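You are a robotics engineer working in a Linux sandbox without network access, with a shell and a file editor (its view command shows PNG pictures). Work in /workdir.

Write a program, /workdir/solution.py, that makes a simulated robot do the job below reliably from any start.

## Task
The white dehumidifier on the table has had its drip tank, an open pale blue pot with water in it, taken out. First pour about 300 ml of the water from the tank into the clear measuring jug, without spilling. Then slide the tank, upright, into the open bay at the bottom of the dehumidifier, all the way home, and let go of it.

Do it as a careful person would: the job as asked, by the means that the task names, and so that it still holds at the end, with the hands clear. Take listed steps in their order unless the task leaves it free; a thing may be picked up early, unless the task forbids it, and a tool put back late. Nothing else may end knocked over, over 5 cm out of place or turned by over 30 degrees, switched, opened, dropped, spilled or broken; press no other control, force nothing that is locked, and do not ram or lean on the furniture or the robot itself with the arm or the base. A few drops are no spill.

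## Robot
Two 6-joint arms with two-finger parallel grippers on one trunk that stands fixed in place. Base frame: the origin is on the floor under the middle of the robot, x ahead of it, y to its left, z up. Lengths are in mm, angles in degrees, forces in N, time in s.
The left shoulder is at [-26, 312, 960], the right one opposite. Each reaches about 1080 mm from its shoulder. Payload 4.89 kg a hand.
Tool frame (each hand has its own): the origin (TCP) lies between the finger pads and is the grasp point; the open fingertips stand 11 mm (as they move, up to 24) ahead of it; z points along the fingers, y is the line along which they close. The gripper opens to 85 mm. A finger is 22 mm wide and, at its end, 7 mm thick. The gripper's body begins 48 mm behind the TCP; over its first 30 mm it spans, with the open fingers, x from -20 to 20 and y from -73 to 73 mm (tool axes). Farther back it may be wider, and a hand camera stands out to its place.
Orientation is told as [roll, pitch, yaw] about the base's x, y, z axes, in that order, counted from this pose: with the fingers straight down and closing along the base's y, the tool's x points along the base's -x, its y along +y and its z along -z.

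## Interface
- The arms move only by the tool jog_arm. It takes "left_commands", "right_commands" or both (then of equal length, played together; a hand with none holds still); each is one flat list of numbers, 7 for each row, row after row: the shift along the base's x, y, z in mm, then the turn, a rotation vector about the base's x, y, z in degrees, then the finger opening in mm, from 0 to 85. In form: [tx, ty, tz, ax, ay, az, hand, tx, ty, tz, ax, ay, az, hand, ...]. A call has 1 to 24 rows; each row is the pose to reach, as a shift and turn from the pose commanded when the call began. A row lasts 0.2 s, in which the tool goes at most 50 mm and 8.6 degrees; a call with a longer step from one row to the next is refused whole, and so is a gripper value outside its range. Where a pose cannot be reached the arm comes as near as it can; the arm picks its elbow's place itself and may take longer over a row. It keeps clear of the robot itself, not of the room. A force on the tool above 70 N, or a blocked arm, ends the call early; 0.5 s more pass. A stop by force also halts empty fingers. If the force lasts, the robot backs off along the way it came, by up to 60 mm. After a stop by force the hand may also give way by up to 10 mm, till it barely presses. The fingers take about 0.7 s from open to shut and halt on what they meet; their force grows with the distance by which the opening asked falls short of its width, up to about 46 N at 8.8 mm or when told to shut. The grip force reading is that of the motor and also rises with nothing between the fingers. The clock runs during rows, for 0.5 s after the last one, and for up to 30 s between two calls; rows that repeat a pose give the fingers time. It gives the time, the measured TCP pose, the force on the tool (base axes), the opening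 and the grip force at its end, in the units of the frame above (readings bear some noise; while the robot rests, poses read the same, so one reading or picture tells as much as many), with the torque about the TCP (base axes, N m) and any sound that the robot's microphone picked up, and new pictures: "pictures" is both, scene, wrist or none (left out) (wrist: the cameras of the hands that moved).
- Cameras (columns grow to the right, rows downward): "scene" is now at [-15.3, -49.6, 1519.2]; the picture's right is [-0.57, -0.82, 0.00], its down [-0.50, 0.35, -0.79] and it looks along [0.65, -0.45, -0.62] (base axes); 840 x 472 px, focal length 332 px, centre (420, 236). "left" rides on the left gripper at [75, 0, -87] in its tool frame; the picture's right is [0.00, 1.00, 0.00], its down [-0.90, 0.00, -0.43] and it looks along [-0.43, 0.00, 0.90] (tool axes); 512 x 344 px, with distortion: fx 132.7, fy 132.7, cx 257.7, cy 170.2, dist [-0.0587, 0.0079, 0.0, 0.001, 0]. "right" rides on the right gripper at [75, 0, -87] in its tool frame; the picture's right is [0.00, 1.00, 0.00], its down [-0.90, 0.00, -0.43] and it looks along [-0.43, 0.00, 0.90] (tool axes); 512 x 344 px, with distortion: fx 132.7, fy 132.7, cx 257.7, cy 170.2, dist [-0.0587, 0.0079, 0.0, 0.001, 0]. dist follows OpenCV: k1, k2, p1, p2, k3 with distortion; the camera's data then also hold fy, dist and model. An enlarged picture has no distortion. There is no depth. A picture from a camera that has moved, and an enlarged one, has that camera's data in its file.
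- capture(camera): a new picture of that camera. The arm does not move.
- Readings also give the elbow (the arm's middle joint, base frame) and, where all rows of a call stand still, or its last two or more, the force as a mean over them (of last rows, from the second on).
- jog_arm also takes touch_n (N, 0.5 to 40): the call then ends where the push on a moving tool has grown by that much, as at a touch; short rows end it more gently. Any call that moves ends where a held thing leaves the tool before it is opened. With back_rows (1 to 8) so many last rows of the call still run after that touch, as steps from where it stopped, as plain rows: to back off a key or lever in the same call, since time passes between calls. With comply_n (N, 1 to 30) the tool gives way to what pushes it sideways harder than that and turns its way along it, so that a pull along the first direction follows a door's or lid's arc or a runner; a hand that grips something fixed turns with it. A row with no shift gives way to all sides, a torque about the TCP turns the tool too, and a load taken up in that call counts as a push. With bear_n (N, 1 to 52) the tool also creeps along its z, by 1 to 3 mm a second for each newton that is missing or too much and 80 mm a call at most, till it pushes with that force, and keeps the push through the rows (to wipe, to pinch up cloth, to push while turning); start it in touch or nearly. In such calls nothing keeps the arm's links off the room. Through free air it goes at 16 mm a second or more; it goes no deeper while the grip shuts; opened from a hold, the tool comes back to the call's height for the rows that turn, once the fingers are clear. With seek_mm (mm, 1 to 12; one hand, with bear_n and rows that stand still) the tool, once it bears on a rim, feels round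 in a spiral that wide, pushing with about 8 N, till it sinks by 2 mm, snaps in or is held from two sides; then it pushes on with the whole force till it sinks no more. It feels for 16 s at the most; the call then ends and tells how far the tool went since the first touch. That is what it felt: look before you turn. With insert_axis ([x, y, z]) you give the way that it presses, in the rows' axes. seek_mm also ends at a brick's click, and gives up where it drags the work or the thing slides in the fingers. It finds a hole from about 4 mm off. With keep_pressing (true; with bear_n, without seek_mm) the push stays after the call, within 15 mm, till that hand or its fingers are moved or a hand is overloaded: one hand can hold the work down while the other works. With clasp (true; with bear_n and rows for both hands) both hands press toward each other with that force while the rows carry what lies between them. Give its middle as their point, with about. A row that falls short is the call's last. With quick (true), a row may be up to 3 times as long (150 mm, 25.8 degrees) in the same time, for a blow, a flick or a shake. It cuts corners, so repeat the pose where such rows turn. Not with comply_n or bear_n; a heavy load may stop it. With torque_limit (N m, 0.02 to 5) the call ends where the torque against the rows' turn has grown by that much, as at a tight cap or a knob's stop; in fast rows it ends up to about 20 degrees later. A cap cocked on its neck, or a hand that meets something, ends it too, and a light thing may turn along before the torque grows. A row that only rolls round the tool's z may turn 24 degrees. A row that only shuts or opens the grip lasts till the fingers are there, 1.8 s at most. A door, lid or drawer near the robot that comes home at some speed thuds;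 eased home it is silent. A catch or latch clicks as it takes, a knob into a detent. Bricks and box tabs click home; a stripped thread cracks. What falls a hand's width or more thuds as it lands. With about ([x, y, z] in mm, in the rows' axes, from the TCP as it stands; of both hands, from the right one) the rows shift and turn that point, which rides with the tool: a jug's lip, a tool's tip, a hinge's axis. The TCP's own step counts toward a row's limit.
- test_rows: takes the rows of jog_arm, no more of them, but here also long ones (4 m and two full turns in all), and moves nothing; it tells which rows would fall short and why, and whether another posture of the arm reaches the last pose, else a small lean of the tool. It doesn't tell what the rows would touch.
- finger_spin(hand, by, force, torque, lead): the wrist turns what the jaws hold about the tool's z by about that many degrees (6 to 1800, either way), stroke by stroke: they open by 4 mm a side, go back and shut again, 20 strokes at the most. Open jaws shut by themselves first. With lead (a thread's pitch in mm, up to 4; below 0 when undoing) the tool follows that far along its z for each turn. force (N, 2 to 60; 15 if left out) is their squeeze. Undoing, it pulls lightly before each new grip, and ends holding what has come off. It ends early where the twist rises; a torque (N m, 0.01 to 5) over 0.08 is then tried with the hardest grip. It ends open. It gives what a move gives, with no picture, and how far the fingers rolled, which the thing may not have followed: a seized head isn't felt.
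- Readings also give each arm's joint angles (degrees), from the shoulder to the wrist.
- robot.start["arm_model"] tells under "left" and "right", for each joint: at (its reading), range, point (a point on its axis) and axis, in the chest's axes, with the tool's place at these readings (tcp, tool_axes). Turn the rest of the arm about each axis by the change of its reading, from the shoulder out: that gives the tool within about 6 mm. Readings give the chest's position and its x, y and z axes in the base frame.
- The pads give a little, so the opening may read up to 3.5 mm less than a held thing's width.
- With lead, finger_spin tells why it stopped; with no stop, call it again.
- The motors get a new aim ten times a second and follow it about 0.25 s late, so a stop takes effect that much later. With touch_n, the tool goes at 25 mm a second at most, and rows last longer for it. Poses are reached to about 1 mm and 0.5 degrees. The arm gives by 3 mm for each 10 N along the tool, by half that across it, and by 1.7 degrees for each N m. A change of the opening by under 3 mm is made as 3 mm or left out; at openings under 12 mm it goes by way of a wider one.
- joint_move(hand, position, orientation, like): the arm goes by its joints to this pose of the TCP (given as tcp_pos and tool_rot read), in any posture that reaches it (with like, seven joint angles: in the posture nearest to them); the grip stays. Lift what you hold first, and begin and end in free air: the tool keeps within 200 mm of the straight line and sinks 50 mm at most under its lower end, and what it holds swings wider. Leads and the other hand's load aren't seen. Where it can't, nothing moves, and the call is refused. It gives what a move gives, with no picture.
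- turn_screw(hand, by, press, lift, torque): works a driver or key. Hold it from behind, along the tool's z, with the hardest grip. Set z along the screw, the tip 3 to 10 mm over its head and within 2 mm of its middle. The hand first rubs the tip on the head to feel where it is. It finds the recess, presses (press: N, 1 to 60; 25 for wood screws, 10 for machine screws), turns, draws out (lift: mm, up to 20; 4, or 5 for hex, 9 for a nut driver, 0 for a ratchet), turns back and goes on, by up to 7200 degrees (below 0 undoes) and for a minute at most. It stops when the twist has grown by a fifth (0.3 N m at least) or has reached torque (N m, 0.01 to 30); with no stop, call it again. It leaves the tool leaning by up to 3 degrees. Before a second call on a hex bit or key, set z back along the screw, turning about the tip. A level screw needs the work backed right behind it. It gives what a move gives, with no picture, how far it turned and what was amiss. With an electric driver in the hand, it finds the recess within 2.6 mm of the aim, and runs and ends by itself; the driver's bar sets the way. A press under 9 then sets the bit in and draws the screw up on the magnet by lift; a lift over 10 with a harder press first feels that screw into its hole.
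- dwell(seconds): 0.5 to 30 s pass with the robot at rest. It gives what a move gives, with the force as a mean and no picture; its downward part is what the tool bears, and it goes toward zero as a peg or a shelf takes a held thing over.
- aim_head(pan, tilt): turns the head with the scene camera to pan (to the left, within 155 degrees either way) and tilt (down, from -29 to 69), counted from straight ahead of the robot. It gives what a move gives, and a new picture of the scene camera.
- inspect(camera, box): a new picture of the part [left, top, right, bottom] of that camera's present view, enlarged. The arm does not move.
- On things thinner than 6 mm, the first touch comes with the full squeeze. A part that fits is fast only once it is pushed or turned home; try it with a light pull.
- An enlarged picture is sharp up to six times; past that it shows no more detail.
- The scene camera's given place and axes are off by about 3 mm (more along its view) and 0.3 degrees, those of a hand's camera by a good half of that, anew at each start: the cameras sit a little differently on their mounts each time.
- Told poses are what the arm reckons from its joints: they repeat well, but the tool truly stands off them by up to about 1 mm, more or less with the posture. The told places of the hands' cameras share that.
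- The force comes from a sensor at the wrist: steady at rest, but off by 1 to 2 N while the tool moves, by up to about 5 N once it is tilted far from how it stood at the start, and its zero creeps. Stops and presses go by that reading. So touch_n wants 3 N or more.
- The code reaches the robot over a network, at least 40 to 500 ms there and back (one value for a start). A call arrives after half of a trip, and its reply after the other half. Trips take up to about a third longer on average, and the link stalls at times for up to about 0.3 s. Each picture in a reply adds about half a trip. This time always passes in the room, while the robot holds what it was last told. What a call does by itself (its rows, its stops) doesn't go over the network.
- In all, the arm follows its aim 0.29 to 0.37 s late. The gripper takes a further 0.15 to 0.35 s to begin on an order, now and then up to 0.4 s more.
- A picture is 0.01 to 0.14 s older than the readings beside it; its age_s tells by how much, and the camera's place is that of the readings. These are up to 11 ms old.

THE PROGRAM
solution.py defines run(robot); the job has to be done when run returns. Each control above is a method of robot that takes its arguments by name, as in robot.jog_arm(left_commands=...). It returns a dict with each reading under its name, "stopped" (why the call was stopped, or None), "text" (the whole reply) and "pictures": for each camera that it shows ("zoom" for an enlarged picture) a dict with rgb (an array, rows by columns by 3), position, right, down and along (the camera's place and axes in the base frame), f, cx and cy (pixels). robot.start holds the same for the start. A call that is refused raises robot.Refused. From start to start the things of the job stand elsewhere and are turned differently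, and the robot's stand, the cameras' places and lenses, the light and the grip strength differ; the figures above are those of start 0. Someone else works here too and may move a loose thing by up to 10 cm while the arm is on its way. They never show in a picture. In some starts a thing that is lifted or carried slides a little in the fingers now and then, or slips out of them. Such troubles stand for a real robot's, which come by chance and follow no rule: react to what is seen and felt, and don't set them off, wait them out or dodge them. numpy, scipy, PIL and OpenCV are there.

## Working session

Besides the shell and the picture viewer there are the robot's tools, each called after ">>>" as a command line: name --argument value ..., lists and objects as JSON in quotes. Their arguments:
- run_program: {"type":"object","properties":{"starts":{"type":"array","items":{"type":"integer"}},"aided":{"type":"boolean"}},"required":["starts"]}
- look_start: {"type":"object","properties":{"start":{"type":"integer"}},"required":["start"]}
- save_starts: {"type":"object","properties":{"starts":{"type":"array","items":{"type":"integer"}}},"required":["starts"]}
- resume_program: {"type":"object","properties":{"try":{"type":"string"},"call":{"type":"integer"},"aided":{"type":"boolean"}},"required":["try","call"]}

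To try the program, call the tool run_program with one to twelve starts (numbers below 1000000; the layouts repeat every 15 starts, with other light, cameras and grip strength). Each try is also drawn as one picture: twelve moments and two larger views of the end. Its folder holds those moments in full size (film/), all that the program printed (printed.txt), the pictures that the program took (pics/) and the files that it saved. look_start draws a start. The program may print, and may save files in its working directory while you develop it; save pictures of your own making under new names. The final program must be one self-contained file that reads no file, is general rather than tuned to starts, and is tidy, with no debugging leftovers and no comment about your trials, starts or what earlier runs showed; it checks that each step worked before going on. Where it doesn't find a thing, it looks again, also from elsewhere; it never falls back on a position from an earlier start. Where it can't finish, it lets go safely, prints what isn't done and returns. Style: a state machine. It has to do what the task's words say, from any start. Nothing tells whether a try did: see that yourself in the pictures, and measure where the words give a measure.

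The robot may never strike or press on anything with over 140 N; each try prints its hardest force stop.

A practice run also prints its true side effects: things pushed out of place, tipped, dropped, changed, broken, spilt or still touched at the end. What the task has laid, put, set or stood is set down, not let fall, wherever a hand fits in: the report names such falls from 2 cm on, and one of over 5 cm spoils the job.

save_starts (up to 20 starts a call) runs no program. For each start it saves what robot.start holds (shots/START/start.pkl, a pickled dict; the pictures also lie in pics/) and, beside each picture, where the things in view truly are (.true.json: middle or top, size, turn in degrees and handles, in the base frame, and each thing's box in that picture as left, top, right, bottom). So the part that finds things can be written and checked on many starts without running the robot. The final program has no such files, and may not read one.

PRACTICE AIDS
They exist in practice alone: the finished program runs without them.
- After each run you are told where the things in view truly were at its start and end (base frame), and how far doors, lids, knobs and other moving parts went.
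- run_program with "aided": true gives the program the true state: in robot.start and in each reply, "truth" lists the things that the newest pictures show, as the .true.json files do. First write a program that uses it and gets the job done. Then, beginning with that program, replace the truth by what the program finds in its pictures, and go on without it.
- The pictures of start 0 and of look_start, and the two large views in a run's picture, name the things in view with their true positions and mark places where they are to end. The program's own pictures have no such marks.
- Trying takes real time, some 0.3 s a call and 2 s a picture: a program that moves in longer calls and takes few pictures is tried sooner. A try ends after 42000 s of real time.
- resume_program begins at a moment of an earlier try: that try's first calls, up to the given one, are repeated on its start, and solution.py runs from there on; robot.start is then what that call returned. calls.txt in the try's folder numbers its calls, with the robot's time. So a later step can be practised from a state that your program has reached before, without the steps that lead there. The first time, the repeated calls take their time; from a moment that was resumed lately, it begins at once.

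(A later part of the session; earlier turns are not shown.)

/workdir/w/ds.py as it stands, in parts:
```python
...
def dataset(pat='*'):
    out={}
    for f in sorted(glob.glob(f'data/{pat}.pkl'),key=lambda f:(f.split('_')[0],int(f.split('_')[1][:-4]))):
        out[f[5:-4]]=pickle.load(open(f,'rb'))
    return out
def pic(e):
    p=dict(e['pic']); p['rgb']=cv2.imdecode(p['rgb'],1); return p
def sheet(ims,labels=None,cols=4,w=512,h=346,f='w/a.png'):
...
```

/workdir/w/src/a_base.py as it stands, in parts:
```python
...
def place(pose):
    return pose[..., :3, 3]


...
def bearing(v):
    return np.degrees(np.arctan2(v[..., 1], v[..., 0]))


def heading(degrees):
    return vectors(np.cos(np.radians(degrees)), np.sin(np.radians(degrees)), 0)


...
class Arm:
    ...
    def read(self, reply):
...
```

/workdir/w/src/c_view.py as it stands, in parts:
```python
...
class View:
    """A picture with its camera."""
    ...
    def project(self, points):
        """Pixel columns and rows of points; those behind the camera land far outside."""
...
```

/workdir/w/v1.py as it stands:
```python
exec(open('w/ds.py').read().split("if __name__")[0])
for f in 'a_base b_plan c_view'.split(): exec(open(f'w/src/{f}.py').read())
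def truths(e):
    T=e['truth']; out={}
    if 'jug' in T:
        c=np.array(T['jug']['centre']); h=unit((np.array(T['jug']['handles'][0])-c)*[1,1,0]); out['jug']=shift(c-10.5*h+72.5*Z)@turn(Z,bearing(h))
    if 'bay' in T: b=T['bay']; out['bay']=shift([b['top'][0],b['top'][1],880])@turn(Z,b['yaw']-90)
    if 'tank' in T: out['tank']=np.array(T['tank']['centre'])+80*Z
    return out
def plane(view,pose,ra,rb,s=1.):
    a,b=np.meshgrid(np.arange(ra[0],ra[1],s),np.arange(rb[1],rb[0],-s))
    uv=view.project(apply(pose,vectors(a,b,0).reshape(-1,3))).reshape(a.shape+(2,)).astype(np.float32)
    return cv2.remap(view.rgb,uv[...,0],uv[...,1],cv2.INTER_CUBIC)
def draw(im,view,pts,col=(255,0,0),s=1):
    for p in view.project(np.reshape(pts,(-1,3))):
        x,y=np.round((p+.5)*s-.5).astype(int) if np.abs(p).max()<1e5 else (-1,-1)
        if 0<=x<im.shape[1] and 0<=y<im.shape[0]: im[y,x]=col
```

View /workdir/w/a.png

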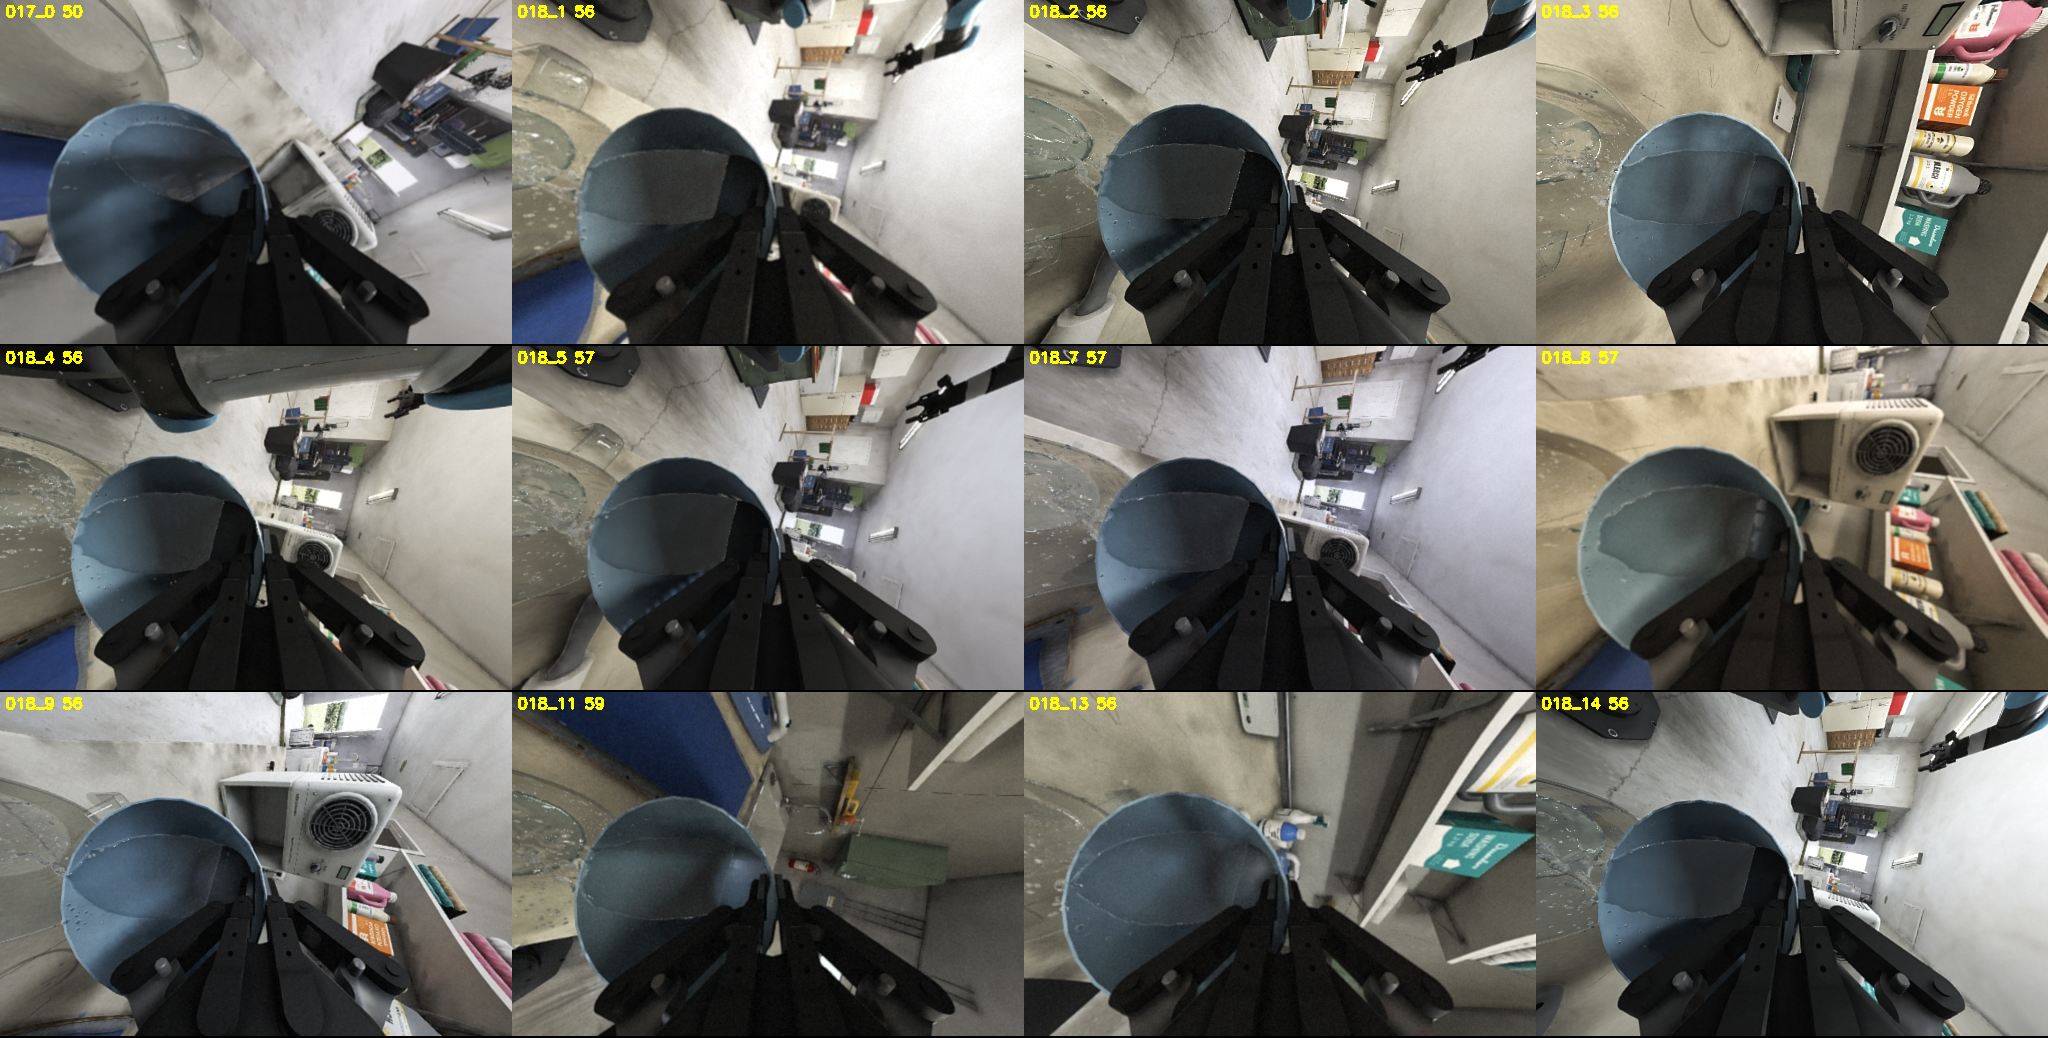

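```bash
cd /workdir; cat > w/t.py <<'EOF'
exec(open('w/v1.py').read())
D=dataset(); ims=[];L=[]
for k,d in D.items():
    es=[e for e in d if e['tag']=='level']
    if not es: continue
    e=es[0]; T=truths(e); j=place(T['jug']); v=View(pic(e)); g=cv2.GaussianBlur(v.rgb.astype(np.float32)[...,0],(0,0),.7)
    az=bearing(v.eye-j); zs=np.arange(30,62,.25); res=[]
    for side in (0,180):
        P=np.array([j[0],j[1],880])+(49.3+zs*.055)[:,None,None]*heading(az+side+np.arange(-50,51,2.))+zs[:,None,None]*Z
        uv=v.project(P); prof=map_coordinates(g,[uv[...,1],uv[...,0]],order=1).mean(1); dp=np.gradient(prof)*(-1 if side==0 else 1)
        res.append(zs[np.argmax(dp)])
    z=np.mean(res)
    print(k,res,'ml',round(300+(z-41.5)*8.4), [l for l in open(f'runs/{k.replace("_","_start")}/printed.txt') if 'poured ' in l][-1].split('water')[1][:20])
    a,zz=np.meshgrid(np.arange(-90,90,.4),np.arange(100,-5,-.3))
    uv=v.project(np.array([j[0],j[1],880])+(51+zz*.055)[...,None]*heading(az+a)+zz[...,None]*Z).astype(np.float32)
    im=cv2.remap(v.rgb,uv[...,0],uv[...,1],cv2.INTER_CUBIC)
    for h in range(0,100,10): im[int((100-h)/.3)-1,:20 if h%50 else 40]=(255,255,0)
    ims.append(im); L.append(k)
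sheet(ims,L,w=450,h=350)
EOF
python3 w/t.py
```

```text
017_0 [np.float64(61.0), np.float64(60.75)] ml 463  36 poured 436 true 
018_1 [np.float64(47.75), np.float64(46.5)] ml 347  76 poured 314 true 
018_2 [np.float64(47.25), np.float64(45.5)] ml 341  126 poured 292 true
018_3 [np.float64(45.25), np.float64(43.25)] ml 323  96 poured 310 true 
018_5 [np.float64(50.5), np.float64(50.25)] ml 375  159 poured 313 true
018_7 [np.float64(45.75), np.float64(44.75)] ml 332  166 poured 305 true
018_8 [np.float64(44.5), np.float64(44.5)] ml 325  195 poured 295 true
018_9 [np.float64(46.75), np.float64(43.75)] ml 332  135 poured 323 true
018_11 [np.float64(43.75), np.float64(43.0)] ml 316  158 poured 314 true
018_13 [np.float64(43.0), np.float64(43.0)] ml 313  179 poured 331 true
018_14 [np.float64(40.5), np.float64(40.5)] ml 292  113 poured 309 true
```

View /workdir/w/a.png

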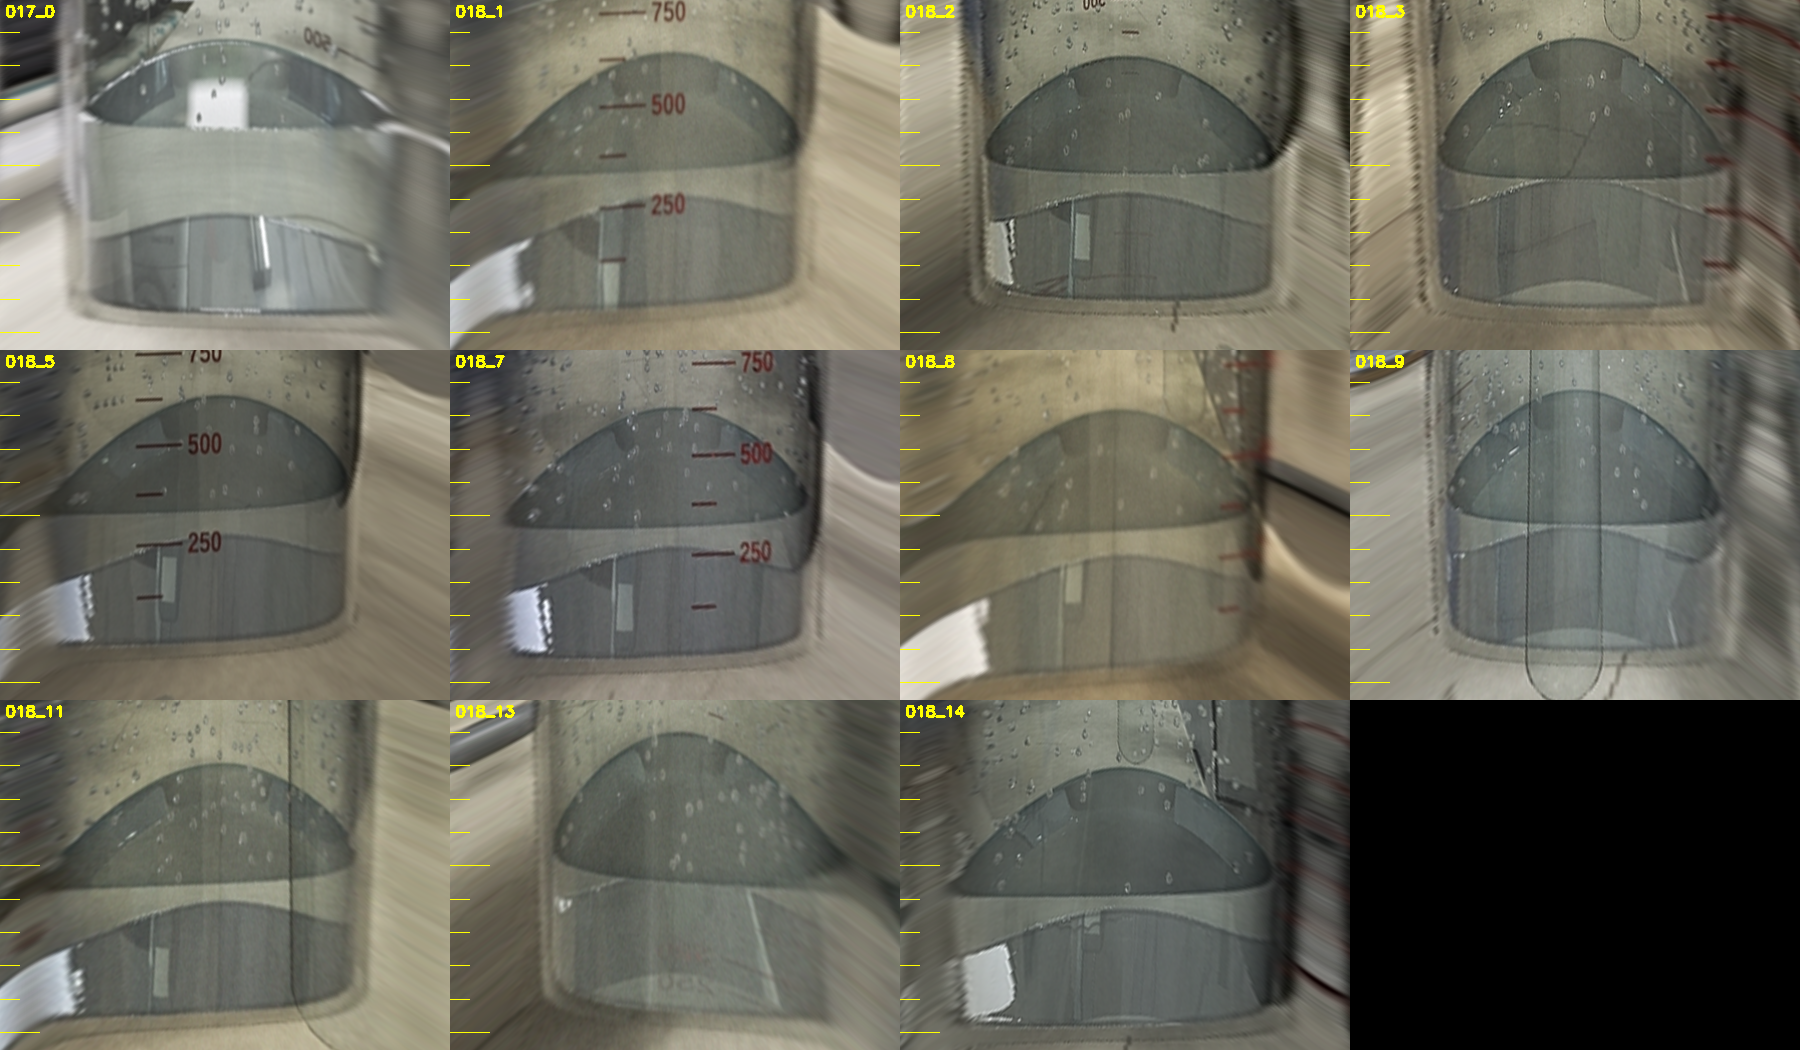

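```bash
cd /workdir; python3 w/ds.py survey 0; cp w/a.png w/b.png; python3 w/ds.py survey 1
```

```text
(no output)
```

View /workdir/w/a.png

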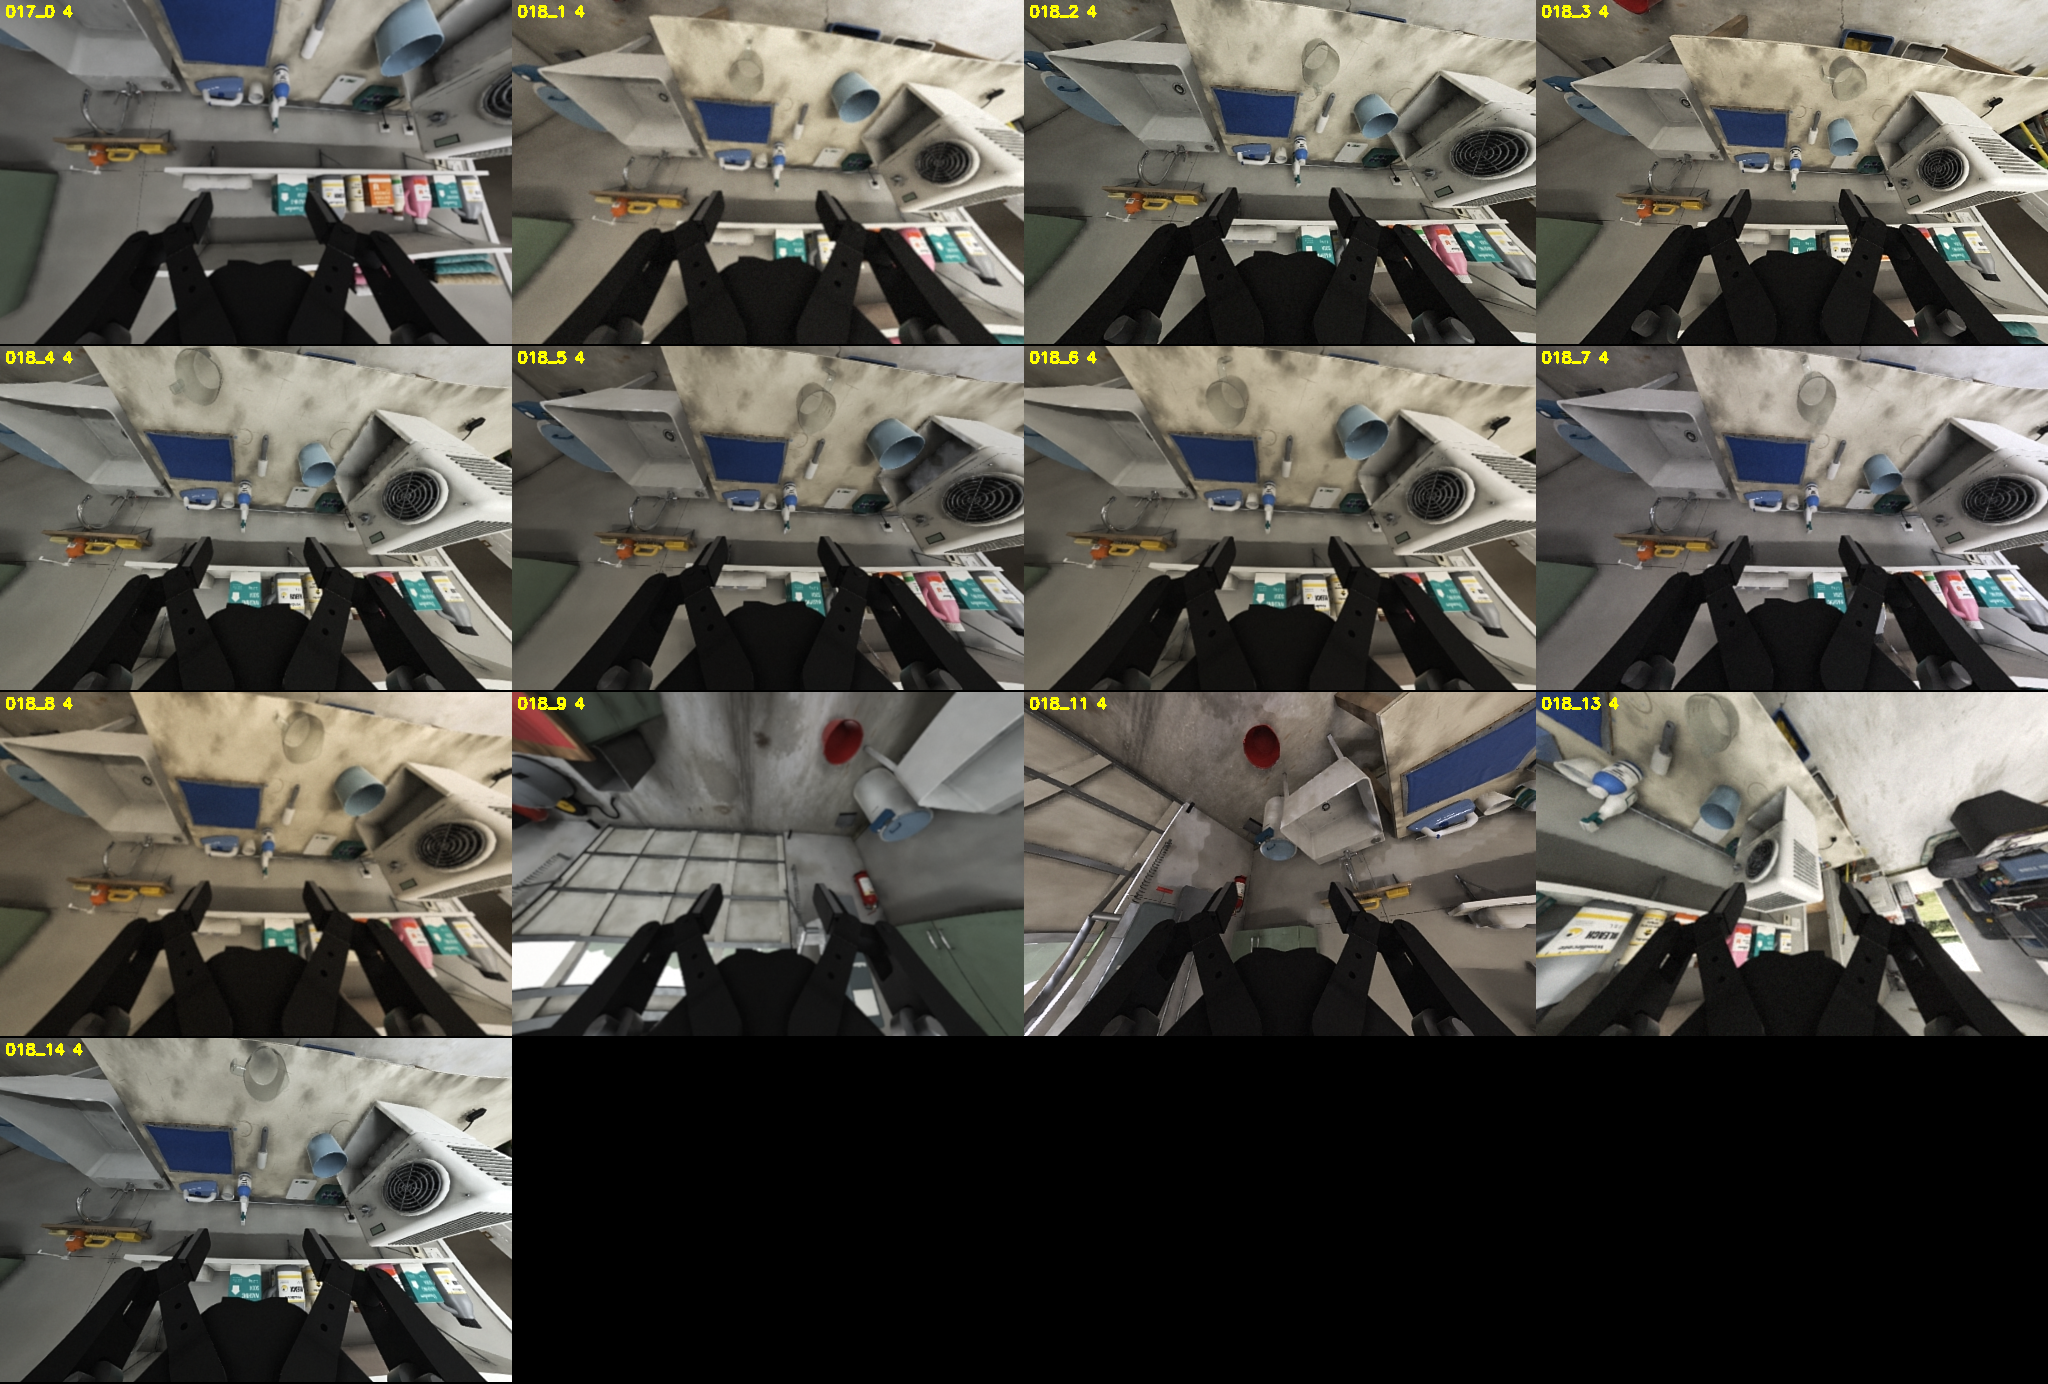

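View /workdir/w/b.png

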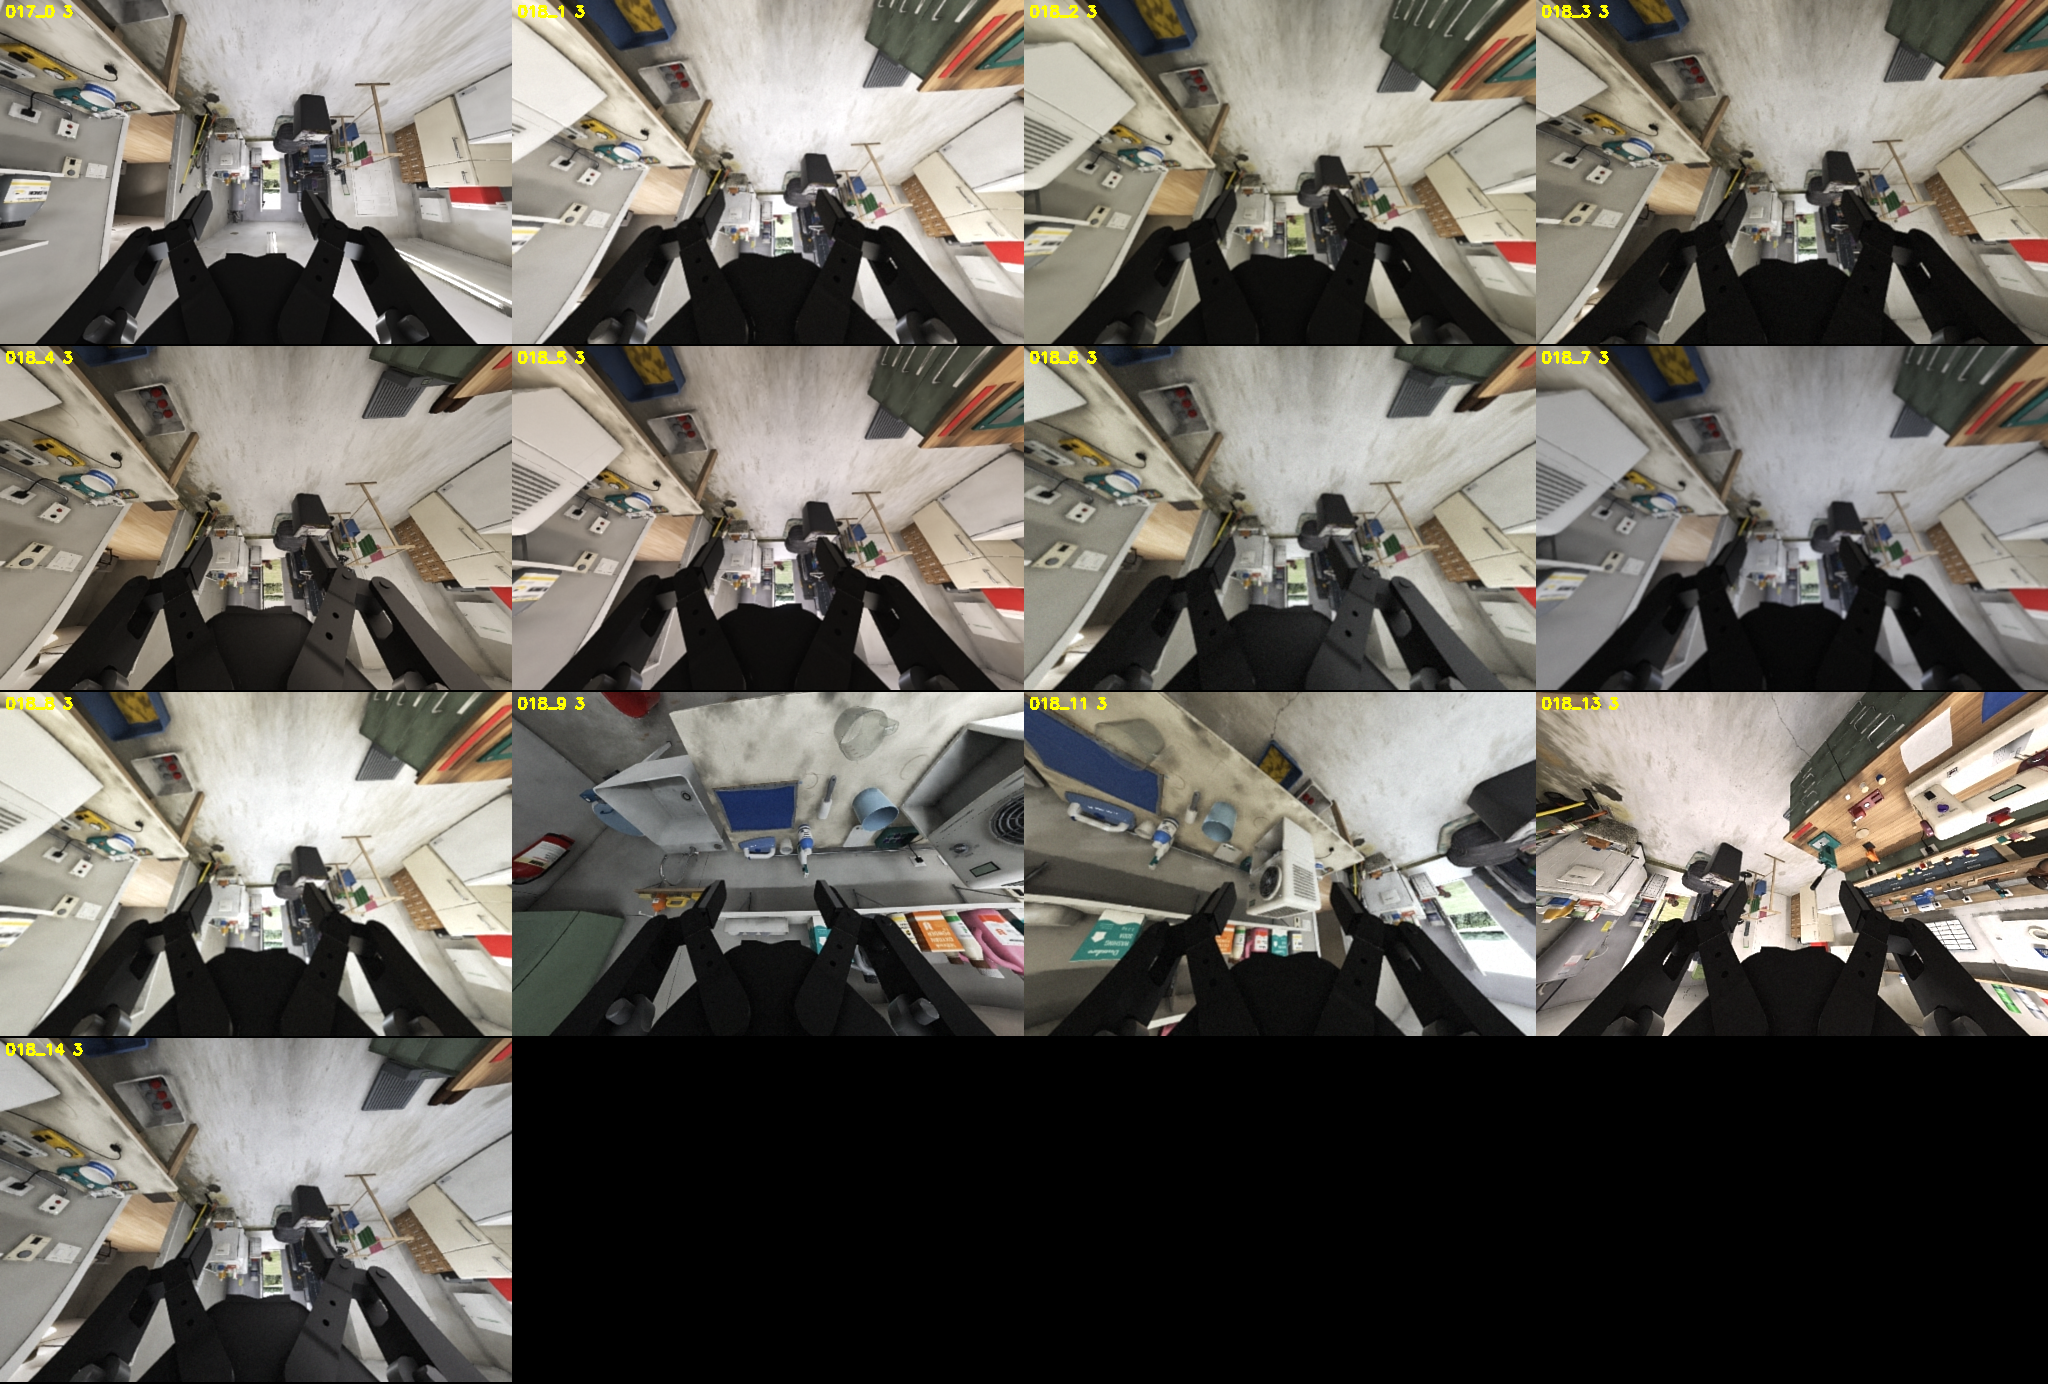

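```bash
cd /workdir; cat > w/t.py <<'EOF'
exec(open('w/v1.py').read())
D=dataset(); ims=[];L=[]
for k in ('017_0','018_3','018_8','018_9','018_11','018_13'):
    for e in D[k]:
        if e['tag'] in ('far tank','far case','case'): ims.append(pic(e)['rgb']); L.append(k+e['tag'])
sheet(ims,L,w=450,h=304)
EOF
python3 w/t.py
```

```text
(no output)
```

View /workdir/w/a.png

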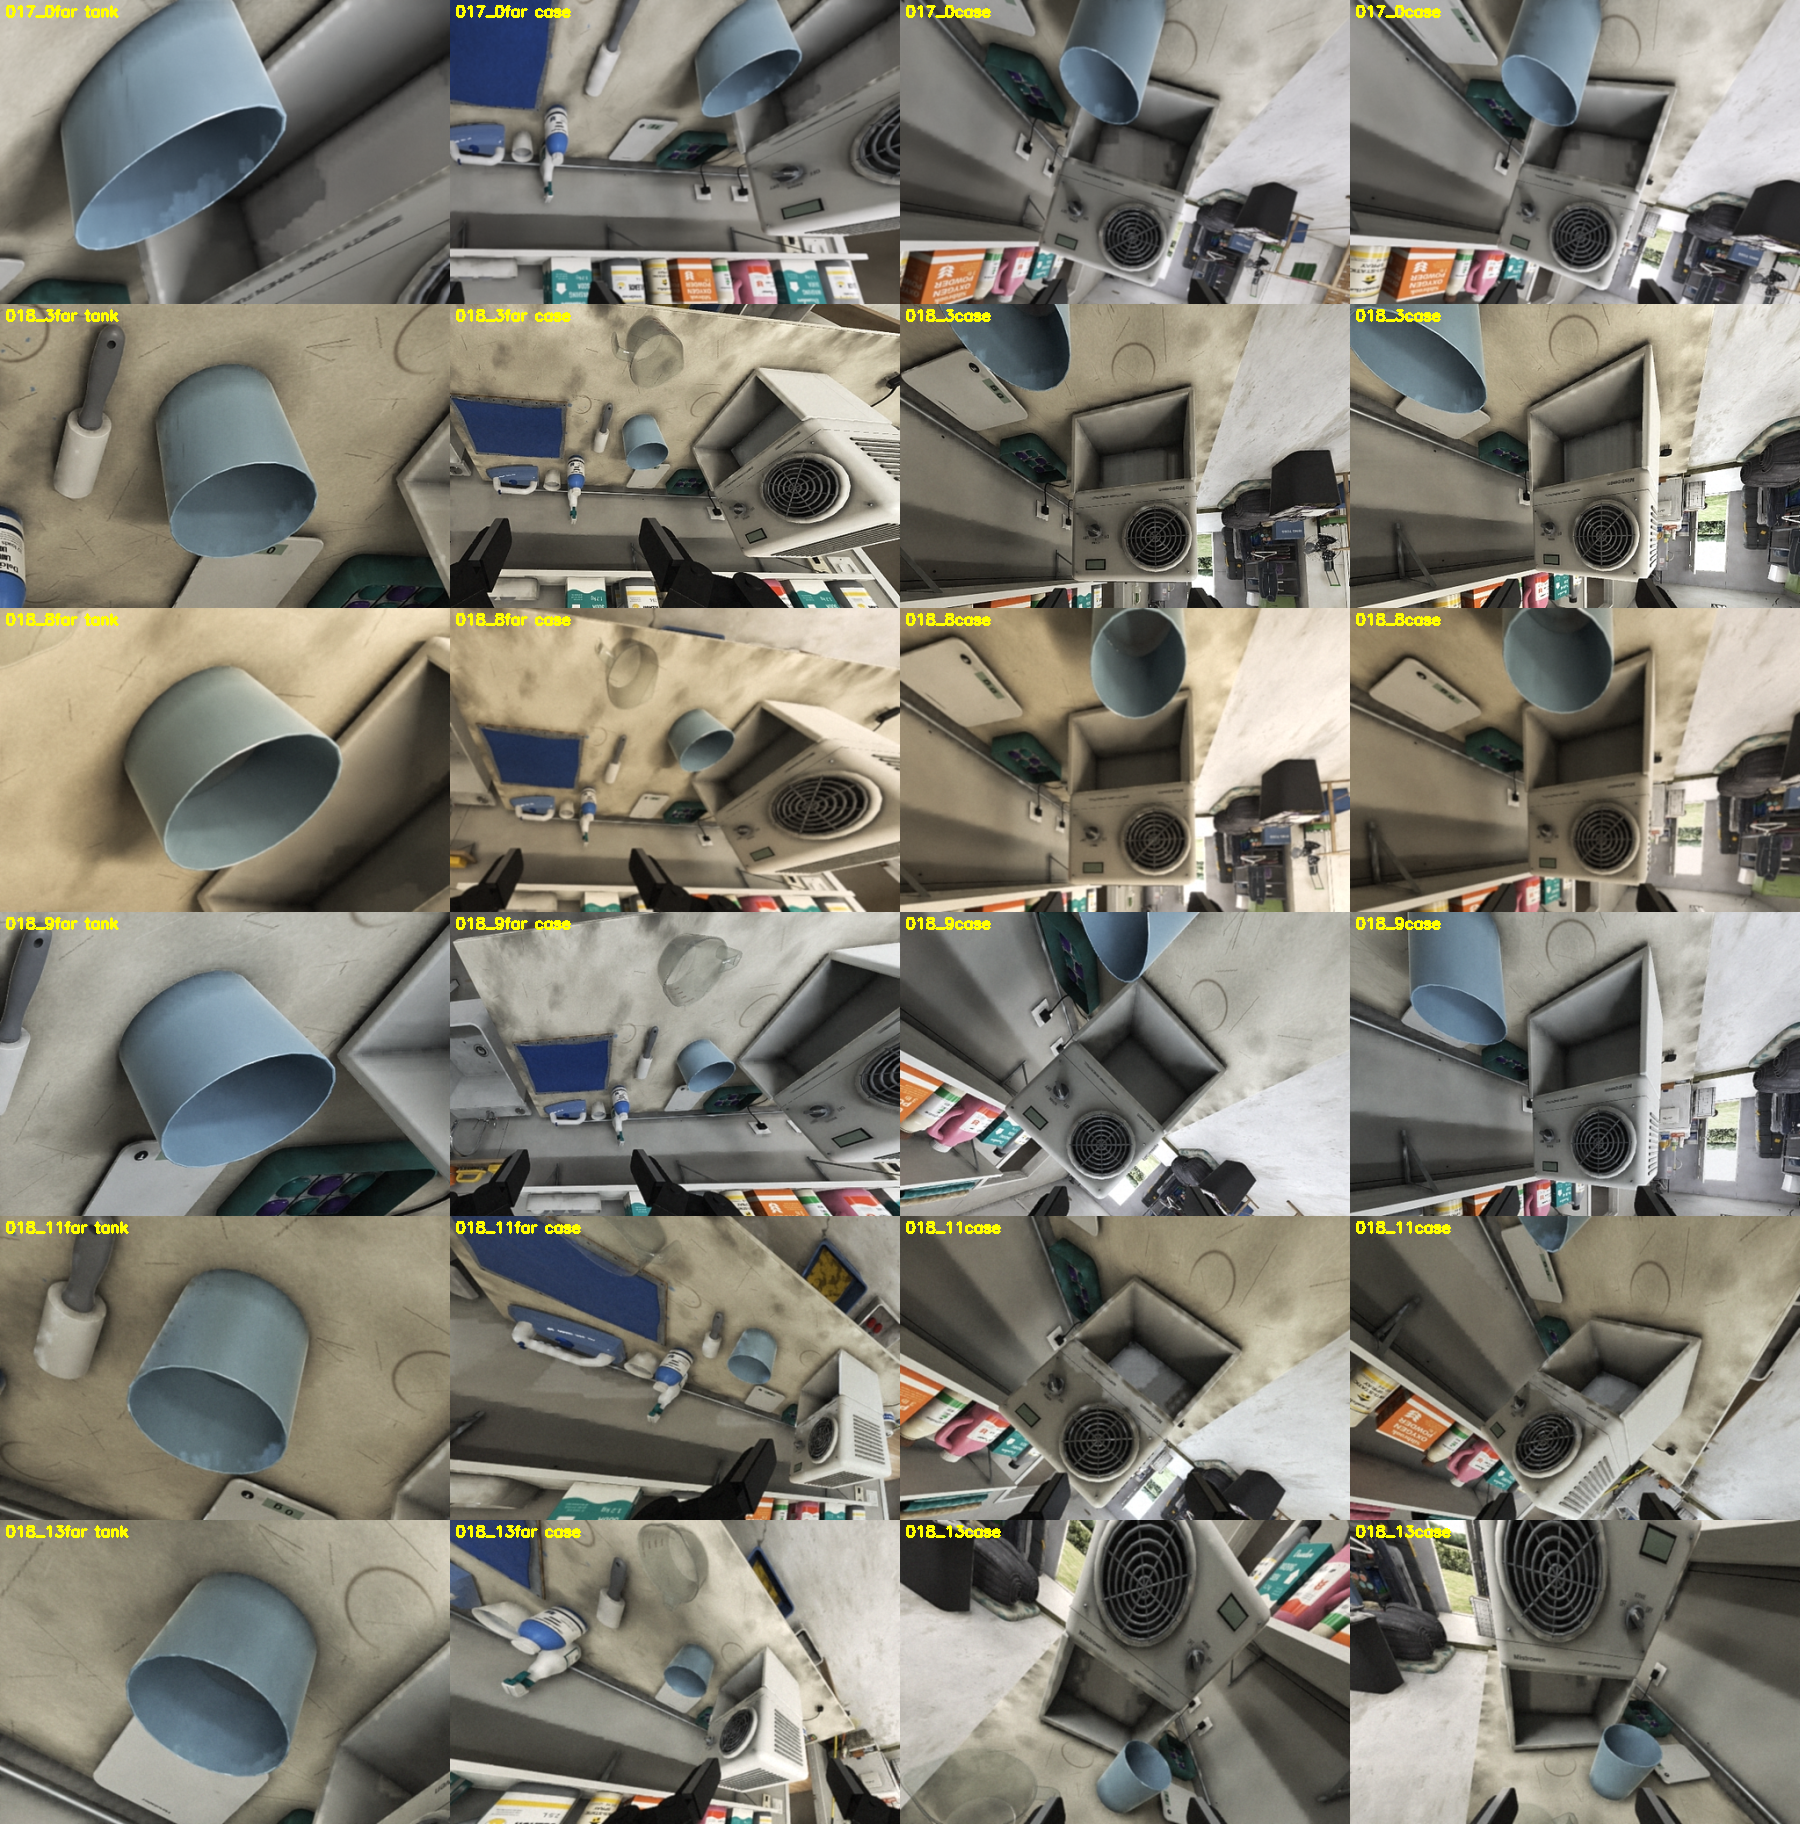

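```bash
cd /workdir; cat > w/t.py <<'EOF'
exec(open('w/v1.py').read())
D=dataset(); ims=[];L=[]; acc=[]
F=np.eye(4); F[:3,:3]=np.array([Y,Z,X]).T; F[0,3]=85
for k,d in D.items():
    es=[e for e in d if e['tag']=='case']
    for i,e in enumerate(es):
        im=plane(View(pic(e)),truths(e)['bay']@F,(-200,200),(-30,530),1.)
        acc.append(im)
        if i==0 and len(ims)<8: ims.append(im); L.append(k)
a=np.array(acc,float); m=np.median(a,0); m=np.clip(m*1.5,0,255).astype(np.uint8)
m=cv2.resize(m,None,fx=2,fy=2,interpolation=cv2.INTER_CUBIC)
for x in range(-200,200,20): m[::6 if x%100 else 2,(x+200)*2]=(255,0,0)
for z in range(0,530,20): m[(530-z)*2,::6 if z%100 else 2]=(255,0,0)
sheet(ims,L,w=400,h=560,f='w/b.png'); cv2.imwrite('w/a.png',np.hstack([m[...,::-1],cv2.imread('w/b.png')]))
EOF
python3 w/t.py
```

```text
Traceback (most recent call last):
  File "/workdir/w/t.py", line 7, in <module>
    im=plane(View(pic(e)),truths(e)['bay']@F,(-200,200),(-30,530),1.)
                          ~~~~~~^^^
  File "<string>", line 6, in truths
KeyError: 'handles'
```

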